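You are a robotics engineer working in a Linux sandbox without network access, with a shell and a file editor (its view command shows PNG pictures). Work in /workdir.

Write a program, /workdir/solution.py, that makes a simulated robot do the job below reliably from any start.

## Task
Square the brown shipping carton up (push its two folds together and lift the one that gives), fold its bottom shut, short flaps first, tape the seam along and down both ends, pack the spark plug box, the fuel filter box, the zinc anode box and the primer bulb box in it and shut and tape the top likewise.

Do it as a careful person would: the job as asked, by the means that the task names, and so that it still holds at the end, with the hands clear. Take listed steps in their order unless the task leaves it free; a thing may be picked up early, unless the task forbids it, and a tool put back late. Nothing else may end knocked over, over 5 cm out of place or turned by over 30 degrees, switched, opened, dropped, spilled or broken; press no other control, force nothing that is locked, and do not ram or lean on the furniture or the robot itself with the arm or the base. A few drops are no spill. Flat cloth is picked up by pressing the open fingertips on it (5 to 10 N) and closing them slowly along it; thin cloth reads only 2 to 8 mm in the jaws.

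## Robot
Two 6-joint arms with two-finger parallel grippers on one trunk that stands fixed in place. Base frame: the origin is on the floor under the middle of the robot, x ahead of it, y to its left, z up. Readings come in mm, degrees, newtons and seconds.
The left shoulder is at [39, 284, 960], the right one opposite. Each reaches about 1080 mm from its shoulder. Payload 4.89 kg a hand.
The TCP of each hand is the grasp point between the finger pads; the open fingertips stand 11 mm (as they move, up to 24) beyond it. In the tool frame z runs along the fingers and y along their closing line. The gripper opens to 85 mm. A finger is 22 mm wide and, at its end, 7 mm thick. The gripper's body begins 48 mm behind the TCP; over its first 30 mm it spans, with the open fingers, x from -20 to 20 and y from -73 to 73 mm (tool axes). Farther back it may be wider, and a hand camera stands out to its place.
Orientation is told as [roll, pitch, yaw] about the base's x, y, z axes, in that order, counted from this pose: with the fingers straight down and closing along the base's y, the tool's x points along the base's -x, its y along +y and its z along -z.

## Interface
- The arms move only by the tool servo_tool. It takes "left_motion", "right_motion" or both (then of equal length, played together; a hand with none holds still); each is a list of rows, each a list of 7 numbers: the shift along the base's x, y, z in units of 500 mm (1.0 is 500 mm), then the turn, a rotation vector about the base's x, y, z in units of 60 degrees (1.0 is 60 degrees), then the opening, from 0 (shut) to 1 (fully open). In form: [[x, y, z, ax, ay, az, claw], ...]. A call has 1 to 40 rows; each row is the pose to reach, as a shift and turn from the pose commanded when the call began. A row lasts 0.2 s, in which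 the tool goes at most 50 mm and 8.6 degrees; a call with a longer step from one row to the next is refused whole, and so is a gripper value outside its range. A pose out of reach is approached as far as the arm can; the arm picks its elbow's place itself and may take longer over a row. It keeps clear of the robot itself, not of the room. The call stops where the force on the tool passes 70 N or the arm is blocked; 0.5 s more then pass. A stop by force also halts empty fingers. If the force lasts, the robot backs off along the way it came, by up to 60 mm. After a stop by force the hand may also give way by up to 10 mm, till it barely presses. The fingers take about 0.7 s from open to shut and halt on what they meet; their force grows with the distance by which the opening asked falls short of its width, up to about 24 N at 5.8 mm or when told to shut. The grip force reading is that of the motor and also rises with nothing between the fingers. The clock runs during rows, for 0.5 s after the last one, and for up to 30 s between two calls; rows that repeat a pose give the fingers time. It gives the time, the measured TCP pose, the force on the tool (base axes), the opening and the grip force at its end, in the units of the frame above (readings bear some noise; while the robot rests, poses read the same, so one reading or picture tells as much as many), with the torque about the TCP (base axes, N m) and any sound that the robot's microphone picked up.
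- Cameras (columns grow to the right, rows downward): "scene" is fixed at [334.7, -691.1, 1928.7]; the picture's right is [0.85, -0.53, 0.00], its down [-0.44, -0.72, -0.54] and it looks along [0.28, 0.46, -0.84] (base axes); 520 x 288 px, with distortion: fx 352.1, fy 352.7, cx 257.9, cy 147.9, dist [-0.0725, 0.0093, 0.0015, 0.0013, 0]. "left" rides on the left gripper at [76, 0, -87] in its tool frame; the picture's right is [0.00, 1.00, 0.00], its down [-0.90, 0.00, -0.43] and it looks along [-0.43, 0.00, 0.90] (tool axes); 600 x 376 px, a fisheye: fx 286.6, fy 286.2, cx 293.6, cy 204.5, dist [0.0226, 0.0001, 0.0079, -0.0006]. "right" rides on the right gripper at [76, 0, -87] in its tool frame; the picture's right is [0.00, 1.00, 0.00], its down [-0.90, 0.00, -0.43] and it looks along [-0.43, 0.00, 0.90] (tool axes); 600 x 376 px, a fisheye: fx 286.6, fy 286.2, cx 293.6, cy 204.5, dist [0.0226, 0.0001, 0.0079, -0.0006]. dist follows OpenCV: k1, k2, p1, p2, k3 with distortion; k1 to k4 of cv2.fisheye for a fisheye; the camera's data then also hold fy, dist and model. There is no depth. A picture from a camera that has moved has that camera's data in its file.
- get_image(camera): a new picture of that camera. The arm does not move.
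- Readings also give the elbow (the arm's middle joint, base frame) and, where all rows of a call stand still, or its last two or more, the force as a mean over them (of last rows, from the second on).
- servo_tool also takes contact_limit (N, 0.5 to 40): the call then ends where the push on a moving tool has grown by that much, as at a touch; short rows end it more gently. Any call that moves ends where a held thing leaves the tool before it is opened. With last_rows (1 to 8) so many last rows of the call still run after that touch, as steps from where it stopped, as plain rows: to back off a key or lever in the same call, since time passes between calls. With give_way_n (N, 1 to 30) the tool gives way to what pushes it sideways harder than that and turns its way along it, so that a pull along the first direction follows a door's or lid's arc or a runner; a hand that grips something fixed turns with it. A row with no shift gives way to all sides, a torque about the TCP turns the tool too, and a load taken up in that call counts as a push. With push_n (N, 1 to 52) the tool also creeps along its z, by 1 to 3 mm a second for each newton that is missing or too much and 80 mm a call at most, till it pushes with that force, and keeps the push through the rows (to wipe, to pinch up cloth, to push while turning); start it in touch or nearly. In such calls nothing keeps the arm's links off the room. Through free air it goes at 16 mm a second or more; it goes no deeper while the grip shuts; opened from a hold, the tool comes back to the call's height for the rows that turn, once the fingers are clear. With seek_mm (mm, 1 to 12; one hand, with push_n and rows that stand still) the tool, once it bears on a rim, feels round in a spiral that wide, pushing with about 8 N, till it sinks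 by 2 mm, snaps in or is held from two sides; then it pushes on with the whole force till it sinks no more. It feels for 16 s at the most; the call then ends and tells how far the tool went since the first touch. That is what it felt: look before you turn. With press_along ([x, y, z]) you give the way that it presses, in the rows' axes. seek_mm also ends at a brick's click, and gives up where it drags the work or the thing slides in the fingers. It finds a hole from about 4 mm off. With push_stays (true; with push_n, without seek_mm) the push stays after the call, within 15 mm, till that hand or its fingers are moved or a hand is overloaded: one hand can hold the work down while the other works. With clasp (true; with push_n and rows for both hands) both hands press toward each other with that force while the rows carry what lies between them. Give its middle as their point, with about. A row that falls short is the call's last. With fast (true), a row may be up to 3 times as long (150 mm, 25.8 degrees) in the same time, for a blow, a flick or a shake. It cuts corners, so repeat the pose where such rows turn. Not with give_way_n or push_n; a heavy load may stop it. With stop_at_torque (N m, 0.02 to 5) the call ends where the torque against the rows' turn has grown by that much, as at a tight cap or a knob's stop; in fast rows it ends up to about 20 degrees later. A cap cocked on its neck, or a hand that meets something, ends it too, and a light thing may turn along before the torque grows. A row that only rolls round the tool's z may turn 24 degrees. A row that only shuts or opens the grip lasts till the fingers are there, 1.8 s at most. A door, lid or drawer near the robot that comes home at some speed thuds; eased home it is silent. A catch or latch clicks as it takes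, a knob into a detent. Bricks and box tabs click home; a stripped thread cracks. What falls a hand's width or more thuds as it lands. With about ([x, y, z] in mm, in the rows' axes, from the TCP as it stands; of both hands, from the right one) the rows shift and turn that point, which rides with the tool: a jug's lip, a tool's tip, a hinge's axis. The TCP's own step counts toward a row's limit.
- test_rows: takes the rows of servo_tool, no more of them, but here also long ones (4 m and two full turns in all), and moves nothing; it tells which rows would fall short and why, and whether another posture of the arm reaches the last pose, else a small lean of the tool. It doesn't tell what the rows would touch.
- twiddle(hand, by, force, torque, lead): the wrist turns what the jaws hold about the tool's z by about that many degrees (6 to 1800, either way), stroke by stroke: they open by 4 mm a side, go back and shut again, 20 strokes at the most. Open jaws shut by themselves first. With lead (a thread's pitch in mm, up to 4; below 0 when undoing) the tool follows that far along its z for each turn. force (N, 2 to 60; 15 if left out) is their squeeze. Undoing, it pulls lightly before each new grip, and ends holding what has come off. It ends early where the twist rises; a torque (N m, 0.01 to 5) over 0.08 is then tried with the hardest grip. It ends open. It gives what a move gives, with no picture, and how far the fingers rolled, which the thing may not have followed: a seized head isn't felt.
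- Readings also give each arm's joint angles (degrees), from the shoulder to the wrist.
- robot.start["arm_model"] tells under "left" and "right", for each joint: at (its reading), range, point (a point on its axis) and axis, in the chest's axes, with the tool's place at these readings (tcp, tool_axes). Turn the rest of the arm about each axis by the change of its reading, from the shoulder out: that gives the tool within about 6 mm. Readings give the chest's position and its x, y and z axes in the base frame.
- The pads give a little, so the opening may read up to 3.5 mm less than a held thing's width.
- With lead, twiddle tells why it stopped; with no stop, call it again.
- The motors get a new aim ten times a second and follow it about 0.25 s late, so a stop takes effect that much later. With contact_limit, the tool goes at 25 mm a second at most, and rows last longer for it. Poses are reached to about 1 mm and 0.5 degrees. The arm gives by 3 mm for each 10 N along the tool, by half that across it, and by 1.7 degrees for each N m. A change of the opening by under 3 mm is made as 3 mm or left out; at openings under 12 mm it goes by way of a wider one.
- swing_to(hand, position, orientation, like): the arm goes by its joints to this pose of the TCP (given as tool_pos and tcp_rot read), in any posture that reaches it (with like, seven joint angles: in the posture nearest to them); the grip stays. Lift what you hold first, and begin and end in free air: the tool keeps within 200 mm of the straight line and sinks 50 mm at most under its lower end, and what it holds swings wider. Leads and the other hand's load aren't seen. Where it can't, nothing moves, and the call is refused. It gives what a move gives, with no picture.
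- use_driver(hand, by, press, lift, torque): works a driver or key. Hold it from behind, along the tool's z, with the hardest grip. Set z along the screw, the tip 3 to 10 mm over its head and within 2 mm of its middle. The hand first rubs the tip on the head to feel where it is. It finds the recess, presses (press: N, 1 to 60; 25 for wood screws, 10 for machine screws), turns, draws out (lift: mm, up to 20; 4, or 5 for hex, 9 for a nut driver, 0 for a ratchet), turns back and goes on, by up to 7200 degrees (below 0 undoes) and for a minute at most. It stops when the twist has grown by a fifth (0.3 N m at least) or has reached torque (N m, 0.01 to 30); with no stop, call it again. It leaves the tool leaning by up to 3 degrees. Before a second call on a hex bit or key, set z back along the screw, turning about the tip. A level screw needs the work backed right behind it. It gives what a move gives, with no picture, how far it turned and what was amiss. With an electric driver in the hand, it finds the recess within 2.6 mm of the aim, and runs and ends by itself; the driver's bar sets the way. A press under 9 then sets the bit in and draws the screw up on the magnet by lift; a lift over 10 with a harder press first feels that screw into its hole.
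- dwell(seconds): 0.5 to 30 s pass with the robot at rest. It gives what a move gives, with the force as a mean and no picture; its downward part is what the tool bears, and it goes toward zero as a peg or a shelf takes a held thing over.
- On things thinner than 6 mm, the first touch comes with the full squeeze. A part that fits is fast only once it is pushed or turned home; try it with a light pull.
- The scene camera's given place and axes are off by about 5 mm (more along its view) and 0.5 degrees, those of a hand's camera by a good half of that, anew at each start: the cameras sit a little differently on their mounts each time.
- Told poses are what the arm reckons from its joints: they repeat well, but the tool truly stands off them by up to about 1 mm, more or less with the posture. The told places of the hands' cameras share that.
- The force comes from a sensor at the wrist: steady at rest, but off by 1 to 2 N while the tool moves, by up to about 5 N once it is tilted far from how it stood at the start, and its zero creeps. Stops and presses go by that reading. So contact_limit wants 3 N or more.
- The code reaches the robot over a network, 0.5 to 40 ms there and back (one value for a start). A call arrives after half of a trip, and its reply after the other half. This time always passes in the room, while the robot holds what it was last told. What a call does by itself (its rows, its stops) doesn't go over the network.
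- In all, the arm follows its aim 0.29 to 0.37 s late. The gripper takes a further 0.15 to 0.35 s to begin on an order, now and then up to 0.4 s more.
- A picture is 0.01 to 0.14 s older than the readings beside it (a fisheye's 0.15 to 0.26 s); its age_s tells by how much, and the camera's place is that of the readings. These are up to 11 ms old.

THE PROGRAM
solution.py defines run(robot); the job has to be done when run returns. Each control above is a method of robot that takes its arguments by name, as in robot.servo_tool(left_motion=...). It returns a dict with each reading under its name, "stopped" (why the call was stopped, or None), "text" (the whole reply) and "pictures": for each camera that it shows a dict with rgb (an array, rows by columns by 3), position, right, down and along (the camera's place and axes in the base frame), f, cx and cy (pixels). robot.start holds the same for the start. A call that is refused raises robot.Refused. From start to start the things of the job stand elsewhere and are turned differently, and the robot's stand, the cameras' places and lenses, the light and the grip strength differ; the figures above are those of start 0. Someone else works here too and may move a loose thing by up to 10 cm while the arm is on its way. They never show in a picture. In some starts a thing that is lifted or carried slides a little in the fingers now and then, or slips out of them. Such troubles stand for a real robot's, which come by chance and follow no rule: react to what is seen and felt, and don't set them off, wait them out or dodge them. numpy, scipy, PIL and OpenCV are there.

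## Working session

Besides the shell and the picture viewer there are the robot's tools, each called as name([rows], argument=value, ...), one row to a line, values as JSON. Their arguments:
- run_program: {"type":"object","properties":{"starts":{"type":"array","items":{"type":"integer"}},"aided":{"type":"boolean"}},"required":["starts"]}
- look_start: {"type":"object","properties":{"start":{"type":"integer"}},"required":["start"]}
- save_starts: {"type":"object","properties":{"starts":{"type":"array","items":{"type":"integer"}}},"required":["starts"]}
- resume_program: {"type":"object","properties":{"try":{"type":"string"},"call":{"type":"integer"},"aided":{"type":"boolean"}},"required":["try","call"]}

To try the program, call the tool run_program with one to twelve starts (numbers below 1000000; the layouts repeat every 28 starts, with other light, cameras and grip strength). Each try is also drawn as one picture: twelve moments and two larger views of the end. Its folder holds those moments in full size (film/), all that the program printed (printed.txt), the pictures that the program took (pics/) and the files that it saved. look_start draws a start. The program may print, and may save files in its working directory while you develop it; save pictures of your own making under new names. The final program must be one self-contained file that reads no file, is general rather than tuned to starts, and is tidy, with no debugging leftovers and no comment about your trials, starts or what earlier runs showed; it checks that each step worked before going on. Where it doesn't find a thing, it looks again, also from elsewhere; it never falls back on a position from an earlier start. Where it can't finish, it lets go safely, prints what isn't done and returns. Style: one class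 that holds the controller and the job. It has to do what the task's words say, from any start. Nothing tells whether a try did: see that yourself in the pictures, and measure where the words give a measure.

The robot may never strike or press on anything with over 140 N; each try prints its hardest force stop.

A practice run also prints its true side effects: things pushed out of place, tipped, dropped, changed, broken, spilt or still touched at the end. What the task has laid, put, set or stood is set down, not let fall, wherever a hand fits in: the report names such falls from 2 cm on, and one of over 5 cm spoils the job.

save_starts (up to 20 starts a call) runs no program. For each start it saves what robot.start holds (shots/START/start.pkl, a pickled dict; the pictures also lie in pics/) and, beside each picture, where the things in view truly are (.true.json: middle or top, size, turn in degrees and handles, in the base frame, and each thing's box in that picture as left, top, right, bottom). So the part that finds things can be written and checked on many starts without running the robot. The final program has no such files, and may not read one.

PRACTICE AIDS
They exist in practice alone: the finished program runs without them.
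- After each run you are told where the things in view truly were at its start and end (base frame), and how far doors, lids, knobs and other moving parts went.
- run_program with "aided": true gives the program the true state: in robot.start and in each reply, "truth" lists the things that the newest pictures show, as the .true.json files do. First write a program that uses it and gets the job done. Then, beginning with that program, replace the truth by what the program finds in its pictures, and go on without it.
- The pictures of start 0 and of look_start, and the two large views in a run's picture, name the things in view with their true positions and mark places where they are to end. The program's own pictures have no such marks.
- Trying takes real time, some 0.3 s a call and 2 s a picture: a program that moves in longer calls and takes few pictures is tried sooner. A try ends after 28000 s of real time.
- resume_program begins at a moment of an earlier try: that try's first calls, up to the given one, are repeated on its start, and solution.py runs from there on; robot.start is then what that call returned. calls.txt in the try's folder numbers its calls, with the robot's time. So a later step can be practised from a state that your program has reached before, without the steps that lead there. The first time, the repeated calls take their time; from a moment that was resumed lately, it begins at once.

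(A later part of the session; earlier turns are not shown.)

View /workdir/o.png

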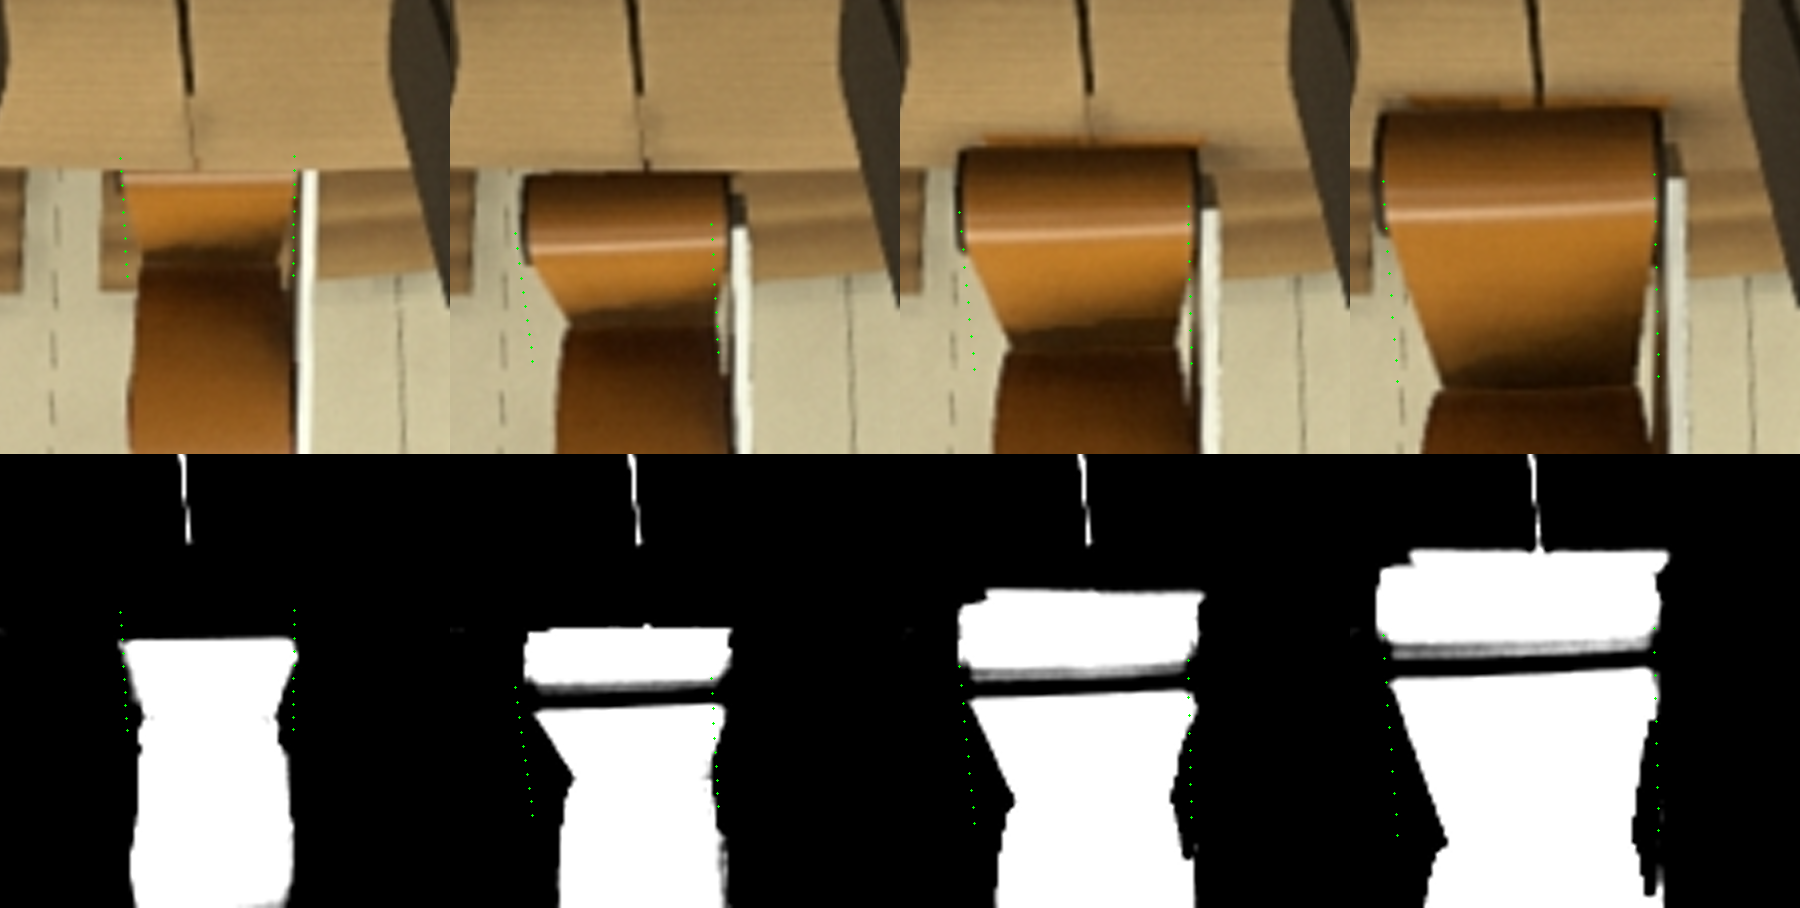

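```bash
cd /workdir && ls && wc -l src/*.py && cat src/a_head.py
```

```text
arm2.py
base.py
c.py
cam.py
dev_tail.py
dry.py
dv.py
e1.py
e2.py
kin.py
lg.sh
lib.py
mk.py
mont.py
o.png
o1.txt
o2.png
o2.txt
off.py
p1.py
pics
runs
shots
show.sh
solution.py
src
start0
t1.py
t10.py
t11.py
t12.py
t13.py
t14.py
t15.py
t16.py
t17.py
t18.py
t2.py
t3.py
t4.py
t5.py
t6.py
t7.py
t8.py
t9.py
tile.py
v
  250 src/a_head.py
  159 src/b_ctrl.py
  142 src/c_see.py
  548 src/d_job.py
 1099 total
"""Squares up a flat carton, tapes its bottom, packs four boxes and tapes its top.

Millimetres, degrees and newtons, in the base frame. A pose is (point, axes, opening), a
place is (middle, axes). The carton's first axis runs along its seam toward the left hand.
"""
import itertools
import re

import cv2
import numpy as np
from scipy import ndimage
from scipy.spatial.transform import Rotation

HANDS = {"left": 1, "right": -1}
UP = np.array([0.0, 0.0, 1.0])
TABLE = 740.0
CLEAR = 1040.0                      # a hand at this height passes over everything
REACH = 890.0                       # of an upright hand, from the foot of its arm
WRIST, WRIST_ASIDE = 242.0, 133.0   # wrist behind the TCP, and beside the arm's plane
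CAMERA = np.array([76.0, 0.0, -87.0])
FINGER_EDGES = [((9.5, 44, 9), (9.5, 48.5, 9), (0.7, 0, 0.7)),
                ((7.5, 42.5, 9), (-10.5, 42.5, 9), (0, -1, 0)),
                ((-12.5, 42.5, 6), (-12.5, 42.5, -14), (0, -1, 0))]

# The carton on its way: its outer size, and where the middle of that lies from the middle of
# its walls. The hinges of the walls are 220 by 150 apart, and the flaps are 75 long.
FLAT = (372.0, 251.0, 10.0)
LYING = (218.0, 251.0, 153.0), (0.0, 0.0, 0.0)
STANDING = (224.0, 154.0, 251.0), (0.0, 0.0, 0.0)
BOTTOM_UP = (224.0, 154.0, 180.0), (0.0, 0.0, -35.5)
ON_ITS_SIDE = (224.0, 180.0, 156.0), (0.0, 35.5, 0.0)
UPRIGHT = (224.0, 154.0, 180.0), (0.0, 0.0, 35.5)
SHUT = (224.0, 154.0, 109.0), (0.0, 0.0, 0.0)
HINGE, LID = 51.0, 54.5             # the long flaps' hinges and shut faces, over that middle
SQUARE, ASKEW = 91.0, 135.0         # the seam's headings for rolling over and for taping
BOXES = {"spark plug box": ("yellow", (92.0, 50.0, 28.0)),
         "fuel filter box": ("blue", (80.0, 42.0, 40.0)),
         "zinc anode box": ("green", (75.0, 48.0, 30.0)),
         "primer bulb box": ("red", (90.0, 45.0, 42.0))}

# The tape gun lying on its side: x toward the roller, z up, origin in its middle.
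GUN_HEIGHT = 29.0
ROLL = np.array([36.0, 9.0, 27.0])
ROLLER = np.array([141.0, -50.0, 0.0])
HANDLE, HANDLE_SIZE = np.array([-83.5, -18.0, 0.0]), (139.0, 22.0, 34.0)
GUN_GRIP = np.array([-55.0, -18.0, 0.0])
TAPE_EDGES = [((143, -60, 24), (105, -48, 24), (0, 0, 1))]
SLANTS = (-60, -30, 0, 20)          # of the gun, backward from upright, on its way over the carton
GUN_OUTLINE = np.array([(-153, -30, 0), (-153, -6, 0), (10, 62, 0), (62, 62, 0), (153, -5, 0),
                        (153, -62, 0)])

# Hue, its tolerance, and the chroma at which a colour begins to count and counts fully.
COLOURS = {"brown": (64, 10, 0.08, 0.32), "orange": (66, 10, 0.55, 0.8),
           "yellow": (83, 7, 0.15, 0.7), "red": (31, 12, 0.2, 0.8),
           "green": (170, 18, 0.08, 0.38), "blue": (240, 15, 0.12, 0.55)}


def vec(*values):
    return np.array(values, float)


def unit(v):
    return v / np.linalg.norm(v, axis=-1, keepdims=True)


def cos(angle):
    return np.cos(np.radians(angle))


def sin(angle):
    return np.sin(np.radians(angle))


def turn(axis, angle):
    return Rotation.from_rotvec(np.multiply.outer(angle, axis), degrees=True).as_matrix()


def level(azimuth):
    return vec(cos(azimuth), sin(azimuth), 0)


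def heading(v):
    return np.degrees(np.arctan2(v[1], v[0]))


def wrap(angle, period=360):
    return (angle + period / 2) % period - period / 2


def at_height(point, z):
    return vec(point[0], point[1], z)


def tool(z, x):
    """Tool axes with the fingers along z and the camera on the side of x."""
    z = unit(z)
    x = unit(x - z * (x @ z))
    return np.column_stack([x, np.cross(z, x), z])


def leaning(toward, angle):
    """Direction of the fingers of a hand that leans that way from upright."""
    return -UP * cos(angle) - toward * sin(angle)


def by_tip(tip, axes, opening):
    """The pose that puts the middle of the fingertips at tip."""
    beyond = 0.86 * np.sqrt(57 ** 2 - (42.5 * opening - 4.5) ** 2) - 25.5
    return tip - axes[:, 2] * beyond, axes, opening


def shifted(pose, by):
    return (pose[0] + by, *pose[1:])


def footprint(place, size, offset=(0, 0)):
    corners = vec((1, 1), (-1, 1), (-1, -1), (1, -1)) * size[:2] / 2 + offset[:2]
    return place[0][:2] + corners @ place[1][:2, :2].T


def hull(*polygons):
    return cv2.convexHull(np.vstack(polygons).astype(np.float32))[:, 0]


def overlap(one, other):
    return cv2.intersectConvexConvex(hull(one), hull(other))[0]


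def angle_between(one, other):
    return np.degrees(Rotation.from_matrix(one @ other.T).magnitude())


def within(frame, place):
    """A place as seen from a pose or from another place."""
    return (place[0] - frame[0]) @ frame[1], frame[1].T @ place[1]


def outside(frame, place):
    """The inverse of within."""
    return frame[0] + frame[1] @ place[0], frame[1] @ place[1]


def between(one, other, share):
    """A place on the table that far on the way from one to the other."""
    angle = wrap(heading(other[1][:, 0]) - heading(one[1][:, 0]))
    return one[0] + (other[0] - one[0]) * share, turn(UP, angle * share) @ one[1]


def project(view, points):
    """Pixels of points in a fisheye picture."""
    local = (points - view["position"]) @ np.array([view["right"], view["down"], view["along"]]).T
    radius = np.hypot(local[..., 0], local[..., 1]) + 1e-9
    angle = np.arctan2(radius, local[..., 2])
    bent = angle * np.polyval([*view["dist"][::-1], 1], angle ** 2)
    return (local[..., :2] * (bent / radius)[..., None] * (view["f"], view["fy"])
            + (view["cx"], view["cy"]))


def sample(view, image, points):
    """Values of an image at points in the room; nan where they are out of sight."""
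    pixels = np.moveaxis(project(view, points)[..., ::-1], -1, 0)
    return ndimage.map_coordinates(image, pixels, order=1, cval=np.nan)


def plan_grid(xs, ys, z):
    return np.stack(np.broadcast_arrays(xs[:, None], ys[None, :], z), -1).astype(float)


def tint(view, colour):
    """How much each pixel is of this colour, from 0 to 1."""
    hue, tolerance, low, high = COLOURS[colour]
    off = np.abs(wrap(view["hue"] - hue))
    return (np.clip((view["chroma"] - low) / (high - low), 0, 1)
            * np.clip(2 - off / tolerance, 0, 1))


def outline(size, eye, middle=(0, 0, 0)):
    """Points and outward normals on the outline of a cuboid seen from eye, in its own axes."""
    half, eye = np.array(size) / 2, eye - middle
    points, normals = [], []
    for k, a, b in itertools.product(range(3), (-1, 1), (-1, 1)):
        i, j = (k + 1) % 3, (k + 2) % 3
        if (a * eye[i] > half[i]) != (b * eye[j] > half[j]):
            edge = np.zeros((int(np.clip(size[k] / 8, 2, 20)), 3))
            edge[:, k] = np.linspace(-0.85, 0.85, len(edge)) * half[k]
            edge[:, i], edge[:, j] = a * half[i], b * half[j]
            normal = unit(np.cross(np.eye(3)[k], edge - eye))
            points.append(edge + middle)
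            normals.append(normal * np.sign(a * normal[0, i] + b * normal[0, j]))
    return np.vstack(points), np.vstack(normals)


def circle(middle, radius):
    normals = np.array([level(a) for a in range(0, 360, 10)])
    return middle + radius * normals, normals


def align(view, model, place, span, finest=0.4, free=(0, 1, 5)):
    """Moves a place until the model's edges lie on those in the picture. The model gives
    (mask, points, normals) for an eye; free names shifts along the place's axes (0 to 2) and
    turns about them (3 to 5). Returns the place and the share of the edges that were found."""
    middle, axes = place
    tries = np.zeros((5 ** len(free), 6))
    tries[:, free] = list(itertools.product((0, -0.5, 0.5, -1, 1), repeat=len(free)))
    while span > finest:
        edges = model((view["position"] - middle) @ axes)
        size = np.mean([np.linalg.norm(points, axis=1).mean() for _, points, _ in edges])
        middles = middle + tries[:, :3] * span @ axes.T
        turned = axes @ Rotation.from_rotvec(tries[:, 3:] * span / size).as_matrix()
        width = max(span, np.linalg.norm(view["position"] - middle) / 120)
        depths = vec(-1, -0.5, 0.5, 1)[:, None, None] * width
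        steps = []
        for mask, points, normals in edges:
            probes = np.einsum("tij,dpj->tdpi", turned, points + depths * normals)
            seen = sample(view, mask, probes + middles[:, None, None])
            steps.append(seen[:, :2].mean(1) - seen[:, 2:].mean(1))
        steps = np.hstack(steps)
        best = np.nan_to_num(steps).sum(1).argmax()
        middle, axes = middles[best], turned[best]
        span *= 0.6
    visible = np.isfinite(steps[best])
    return (middle, axes), (steps[best] > 0.3).sum() / max(visible.sum(), len(visible) / 2)


def align_any_way(view, model, middle, span, period):
    """As align, for a thing on the table whose turn isn't known."""
    rough = [align(view, model, (middle, turn(UP, a)), span, span / 4)
             for a in range(0, period, 20)]
    return align(view, model, max(rough, key=lambda fit: fit[1])[0], span / 3)


def cuboid(mask, size, middle=(0, 0, 0), skew=0):
    """The model of a cuboid; with a skew, its top lies back along its first axis."""
    def edges(eye):
        points, normals = outline(size, eye + (skew * eye[2], 0, 0), middle)
        return [(mask, points - points[:, 2:] * (skew, 0, 0), normals)]
    return edges


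def mirrored(mask, lines, mirror):
    """The model of straight edges (from, to, outward normal) and of their mirror images."""
    points = np.vstack([np.linspace(start, end, 10) for start, end, _ in lines])
    normals = np.repeat([normal for _, _, normal in lines], 10, 0)
    return lambda eye: [(mask, points, normals), (mask, points * mirror, normals * mirror)]


def gun_model(view, handle=True):
    red, orange = tint(view, "red"), tint(view, "orange")
    hub = [(red, *circle(ROLL, 35.5)), (1 - orange, *circle(ROLL, 36.5))]
    return lambda eye: hub + [(red, *outline(HANDLE_SIZE, eye, HANDLE))] * handle
```

```bash
cd /workdir && cat src/b_ctrl.py
```

```text
class Packer:
    """Moves the two arms, reads the hands' cameras and does the job."""

    def __init__(self, robot):
        self.robot = robot
        self.now = dict(robot.start)
        self.aim = {hand: (*self.pose(hand), 1.0) for hand in HANDS}
        self.foot = {hand: vec(*self.now["chest position"]) + self.now["arm_model"][hand]["point"][0]
                     for hand in HANDS}
        self.held = {}                  # for each hand, the place of its load in the tool's axes
        self.views, self.white, self.camera_error = {}, {}, {}
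        self.edge = self.gun = self.gun_home = self.flat = self.carton = self.shape = None
        self.flat_spot = self.spots = self.hub = self.unloaded = self.path_error = None
        self.bias = np.zeros(3)         # how far off its true place the carton appears
        self.boxes, self.packed = {}, {}

    # Moving

    def note(self, reply):
        self.now.update(reply)
        return reply

    def pose(self, hand):
        turned = Rotation.from_euler("xyz", self.now[hand + "_tcp_rot"], degrees=True)
        return vec(*self.now[hand + "_tool_pos"]), turned.as_matrix() * (-1, 1, -1)

    def force(self, hand):
        return vec(*self.now[hand + "_ft_force"])

    def width(self, hand):
        return self.now[hand + "_grip_width"]

    def distance(self, hand, point):
        return np.linalg.norm((point - self.foot[hand])[:2])

    def wrist_roll(self, hand, pose):
        """The angle of the arm's last joint at a pose; it can't pass half a turn."""
        wrist = (pose[0] - WRIST * pose[1][:, 2] - self.foot[hand])[:2]
        aside = np.degrees(np.arcsin(min(WRIST_ASIDE / np.linalg.norm(wrist), 1)))
        return heading(level(heading(wrist) + 90 + HANDS[hand] * aside) @ pose[1][:, 1::-1])

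    def line(self, hand, start, goal, step):
        """The straight way between two poses, turning to the side that the wrist allows, as a
        function of the share gone, and the number of rows that it needs."""
        swing = Rotation.from_matrix(goal[1] @ start[1].T).as_rotvec(degrees=True)

        def way(share):
            return (start[0] + (goal[0] - start[0]) * share,
                    turn(swing, share) @ start[1] @ turn(UP, spin * share), goal[2])

        spin, angle = 0, np.linalg.norm(swing)
        if angle > 20:
            shares = np.linspace(0, 1, 13)
            roll = np.unwrap([self.wrist_roll(hand, way(s)) for s in shares], period=360)[-1]
            spin = wrap(roll) - roll
            angle = 12 * max(angle_between(way(s)[1], way(s + 1 / 12)[1]) for s in shares[:-1])
        return way, int(np.ceil(max(np.linalg.norm(goal[0] - start[0]) / step, angle / 8, 0.5)))

    def move(self, step=48, rest=0, limit=None, **ways):
        """Takes the named hands to a pose each, or through lists of poses in step with each
        other. With a limit it ends at a touch, and tells whether there was one."""
        ways = {hand: [self.aim[hand], *(way if isinstance(way, list) else [way])]
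                for hand, way in ways.items()}
        rows = []
        for legs in zip(*(zip(way, way[1:]) for way in ways.values())):
            lines = {hand: self.line(hand, *leg, step) for hand, leg in zip(ways, legs)}
            count = max(needed for _, needed in lines.values())
            rows += [{hand: way(k / count) for hand, (way, _) in lines.items()}
                     for k in range(1, count + 1)]
        rows += rows[-1:] * rest
        for first in range(0, len(rows), 40):
            others = {hand: pose for hand, pose in self.aim.items() if hand not in ways}
            stop = self.send(rows[first:first + 40], limit)
            if not stop:
                continue
            if "as much as was asked" in stop:
                if others and any(self.missed(hand, pose) > 1 for hand, pose in others.items()):
                    self.move(**others)
                return True
            if "left the tool" not in stop or any(hand in stop for hand in self.held):
                raise RuntimeError(stop)
            left = rows[first + int(re.search(r"row (\d+)", stop)[1]) - 1:]
            if others:
                self.move(**others)
            return self.move(step, 0, limit, **{hand: [row[hand] for row in left] for hand in ways})
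        return False

    def missed(self, hand, pose):
        return np.linalg.norm(self.pose(hand)[0] - pose[0])

    def send(self, rows, limit):
        """Plays up to 40 rows of poses, and tells why they were stopped."""
        call = {"contact_limit": limit} if limit else {}
        for hand in rows[0]:
            start, axes, _ = self.aim[hand]
            call[hand + "_motion"] = [
                [*((point - start) / 500).tolist(),
                 *(Rotation.from_matrix(turned @ axes.T).as_rotvec(degrees=True) / 60).tolist(),
                 float(opening)] for point, turned, opening in (row[hand] for row in rows)]
        stop = self.note(self.robot.servo_tool(**call))["stopped"]
        self.aim.update(rows[-1])
        self.views = {}
        short = 0
        for hand, pose in self.aim.items():
            off = max(self.missed(hand, pose) - 0.7 * np.linalg.norm(self.force(hand)),
                      2 * angle_between(self.pose(hand)[1], pose[1])
                      - 5 * np.linalg.norm(self.now[hand + "_moment"]))
            if stop or off > 3:
                self.aim[hand] = (*self.pose(hand), pose[2])
                short = max(short, off)
        if short > 20 and not stop:
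            raise RuntimeError("a hand can't get there")
        return stop

    def nudge(self, hand, by, **options):
        return self.move(**{hand: shifted(self.aim[hand], by)}, **options)

    def grip(self, hand, opening):
        self.move(rest=2, **{hand: (*self.aim[hand][:2], opening)})

    def lower(self, depth, *hands, limit=3):
        """Lowers hands slowly until one of them touches something."""
        return self.move(step=2.5, limit=limit,
                         **{hand: shifted(self.aim[hand], -depth * UP) for hand in hands})

    def press(self, force, free):
        """Brings the downward push of hands to a force; free has their readings out of touch."""
        for _ in range(8):
            lack = {hand: force - (self.force(hand) - zero)[2] for hand, zero in free.items()}
            if max(np.abs(list(lack.values()))) < 2:
                return
            self.move(rest=1, **{hand: shifted(self.aim[hand], -0.4 * lack[hand] * UP)
                                 for hand in free})
        raise RuntimeError("there is nothing firm under the fingers")

    def travel(self, **goals):
        """Takes hands to their poses by way of a height at which nothing stands."""
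        self.move(rest=1, **{hand: [shifted(pose, UP * max(CLEAR - pose[0][2], 0))
                                    for pose in (self.aim[hand], goal)] + [goal]
                             for hand, goal in goals.items() if not self.is_at(hand, goal)})

    def is_at(self, hand, pose):
        return (self.missed(hand, pose) < 10 and angle_between(self.pose(hand)[1], pose[1]) < 3
                and self.aim[hand][2] == pose[2])

    def holding(self, hand, place):
        """The pose that brings the hand's load to a place."""
        axes = place[1] @ self.held[hand][1].T
        return place[0] - axes @ self.held[hand][0], axes, 0

    def viewpoint(self, x, y):
        """The pose with the camera high above that spot, looking down and ahead."""
        axes = tool(leaning(level(180), 8), level(180))
        return vec(x, y, 1260) - axes @ CAMERA, axes, 1

    def parked(self, hand):
        return self.viewpoint(540, 400 * HANDS[hand])
```

```bash
cd /workdir && cat src/c_see.py
```

```text
    # Seeing

    def look(self, hand):
        """A picture with the hue and chroma of its pixels, the table counting as white."""
        if hand not in self.views:
            view = dict(self.note(self.robot.get_image(camera=hand))["pictures"][hand])
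            view["position"] = vec(*view["position"])
            self.views[hand] = self.develop(hand, view)
        return self.views[hand]

    def develop(self, hand, view):
        rgb = cv2.GaussianBlur(view["rgb"].astype(np.float32), (0, 0), 0.6)
        spots = plan_grid(np.arange(500, 1000, 8), np.arange(-650, 400, 8), TABLE)
        ground = np.stack([sample(view, rgb[..., c], spots).ravel() for c in range(3)], 1)
        ground = ground[np.isfinite(ground[:, 0])]
        if hand not in self.white:
            grey = ground[(ground.max(1) < 250) & (ground.min(1) > 0.7 * ground.max(1))]
            self.white[hand] = np.median(grey / grey.mean(1, keepdims=True), 0)
        rgb /= self.white[hand]
        rgb /= np.percentile(rgb.mean(2), 85)
        red, green, blue = np.moveaxis(np.log(rgb + 0.04), 2, 0)
        warm, yellow = red - green, (red + green) / 2 - blue
        view["light"] = rgb.max(2)
        view["hue"] = np.degrees(np.arctan2(yellow, warm))
        view["chroma"] = np.hypot(warm, yellow) * np.clip(view["light"] / 0.09 - 1, 0, 1)
        point, axes = self.pose(hand)
        if hand not in self.camera_error:
            dark = np.clip((0.6 - view["light"]) / 0.3, 0, 1)
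            fingers, _ = align(view, mirrored(dark, FINGER_EDGES, (1, -1, 1)), (point, axes), 4,
                               0.1, free=(0, 1, 2))
            self.camera_error[hand] = (fingers[0] - point) @ axes
        view["position"] = view["position"] - axes @ self.camera_error[hand]
        return view

    def find_table_edge(self, view):
        xs = np.arange(480.0, 800.0, 2)
        light = sample(view, view["light"], plan_grid(xs, np.arange(-700, 400, 5), TABLE))
        rise = np.nanmean(np.clip(light[6:] - light[:-6], -0.3, 0.3), 1)
        return xs[3 + np.nanargmax(rise)]

    def patches(self, view, mask, z, size, count=1):
        """The spots over the table around which there is most of a mask."""
        spots = plan_grid(np.arange(self.edge - 20, self.edge + 500, 4), np.arange(-880, 540, 4), z)
        cover = np.nan_to_num(sample(view, mask, spots))
        if self.gun is not None:
            local = (spots - self.gun[0]) @ self.gun[1]
            cover[(np.abs(local[..., 0]) < 175) & (np.abs(local[..., 1]) < 80)] = 0
        cover = ndimage.gaussian_filter(cover, size / 12)
        for _ in range(count):
            best = np.unravel_index(cover.argmax(), cover.shape)
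            if cover[best] > 0.08:
                yield spots[best]
            cover[np.linalg.norm(spots - spots[best], axis=2) < 1.5 * size] = 0

    def find_gun(self, view):
        self.gun = None
        red = tint(view, "red")
        ringed = red * ndimage.maximum_filter(tint(view, "orange"), 25)
        for spot in self.patches(view, ringed, TABLE + GUN_HEIGHT + ROLL[2], 60, 2):
            places = [(spot - turn(UP, a) @ ROLL, turn(UP, a)) for a in range(0, 360, 5)]
            along = HANDLE + np.linspace(-60, 60, 12)[:, None] * vec(1, 0, 0)
            place = max(places, key=lambda p: np.nansum(sample(view, red, p[0] + along @ p[1].T)))
            place, found = align(view, gun_model(view), place, 10)
            if found > 0.6:
                self.gun = place
                return place
        return None

    def find_flat_carton(self, view):
        """Its first axis points to the fold that is nearer to the slots in the upper layer."""
        brown = tint(view, "brown")
        for spot in self.patches(view, brown, TABLE + FLAT[2] / 2, 260):
            (middle, axes), found = align_any_way(view, cuboid(brown, FLAT), spot, 40, 180)
            if found > 0.65:
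                depth = []
                for side in (1, -1):
                    strip = plan_grid(side * np.arange(15, 56), np.r_[-115:-65:5, 70:120:5], 5)
                    light = np.nanmedian(sample(view, view["light"], middle + strip @ axes.T), 1)
                    depth.append(1 - light.min() / np.median(light))
                return middle, axes @ turn(UP, 0 if depth[0] > depth[1] else 180)
        return None

    def find_carton(self, view):
        """The opened carton, in the shape that it should have by now."""
        brown = tint(view, "brown")
        middle, axes = self.carton
        skews = (0.24, 0.12, 0.36) if self.shape == LYING else (0,)
        for spot in itertools.chain([middle], self.patches(view, brown, middle[2], 220)):
            for angle in (0, -25, 25):
                place, found = max((align(view, cuboid(brown, *self.shape, skew),
                                          (spot, turn(UP, angle) @ axes), 30) for skew in skews),
                                   key=lambda fit: fit[1])
                if found > 0.7:
                    return place[0] - self.bias, place[1]
        return None

    @staticmethod
    def whole_box(view, colour, spot):
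        """The colour's mask with the labels of the box at that spot filled in, and its middle."""
        mask = tint(view, colour)
        ring = project(view, circle(spot, 100)[0]).astype(np.int32)
        near = cv2.fillPoly(np.zeros(mask.shape, np.uint8), [ring], 1)
        parts, _ = ndimage.label((mask > 0.4) & (near > 0), np.ones((3, 3)))
        areas = np.bincount(parts.ravel(), minlength=2)
        areas[0] = 0
        pixels = np.argwhere(areas[parts] > areas.max() / 12)[:, ::-1].astype(np.int32)
        if len(pixels) < 10:
            return mask, spot
        filled = cv2.fillConvexPoly(np.zeros_like(near), cv2.convexHull(pixels), 1)
        mask = np.maximum(mask, cv2.erode(filled, np.ones((3, 3), np.uint8)))
        spots = spot + plan_grid(np.arange(-100, 100, 3), np.arange(-100, 100, 3), 0)
        inside = sample(view, filled.astype(float), spots) > 0.5
        return mask, spots[inside].mean(0) if inside.any() else spot

    def find_box(self, view, name):
        """Place and size of a box, whichever face it lies on; its first axis is the longer."""
        colour, (long, wide, high) = BOXES[name]
        fits = []
        for spot in self.patches(view, tint(view, colour), TABLE + high / 2, 70, 3):
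            mask, spot = self.whole_box(view, colour, spot)
            for size, odds in (((long, wide, high), 0.15), ((long, high, wide), 0),
                               ((wide, high, long), 0)):
                place, found = align_any_way(view, cuboid(mask, size),
                                             at_height(spot, TABLE + size[2] / 2), 8, 180)
                fits.append((found + odds, place, size))
                if found + odds > 1:
                    return place, size
        found, place, size = max(fits, key=lambda fit: fit[0], default=(0, None, None))
        return (place, size) if found > 0.75 else None

    def search(self, hand, name, finder, near):
        """Looks at a spot and around it from one viewpoint after another, until the finder
        makes out the thing."""
        for offset in ((-170, 0), (-70, 130), (-70, -130), (-270, 0), (0, 0)):
            way = near[:2] + offset - self.foot[hand][:2]
            pose = self.viewpoint(*self.foot[hand][:2] + unit(way) * min(np.linalg.norm(way), 700))
            self.travel(**{hand: pose})
            found = finder(self.look(hand))
            if found is not None:
                return found
        raise RuntimeError(f"the {name} is not to be seen")
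```

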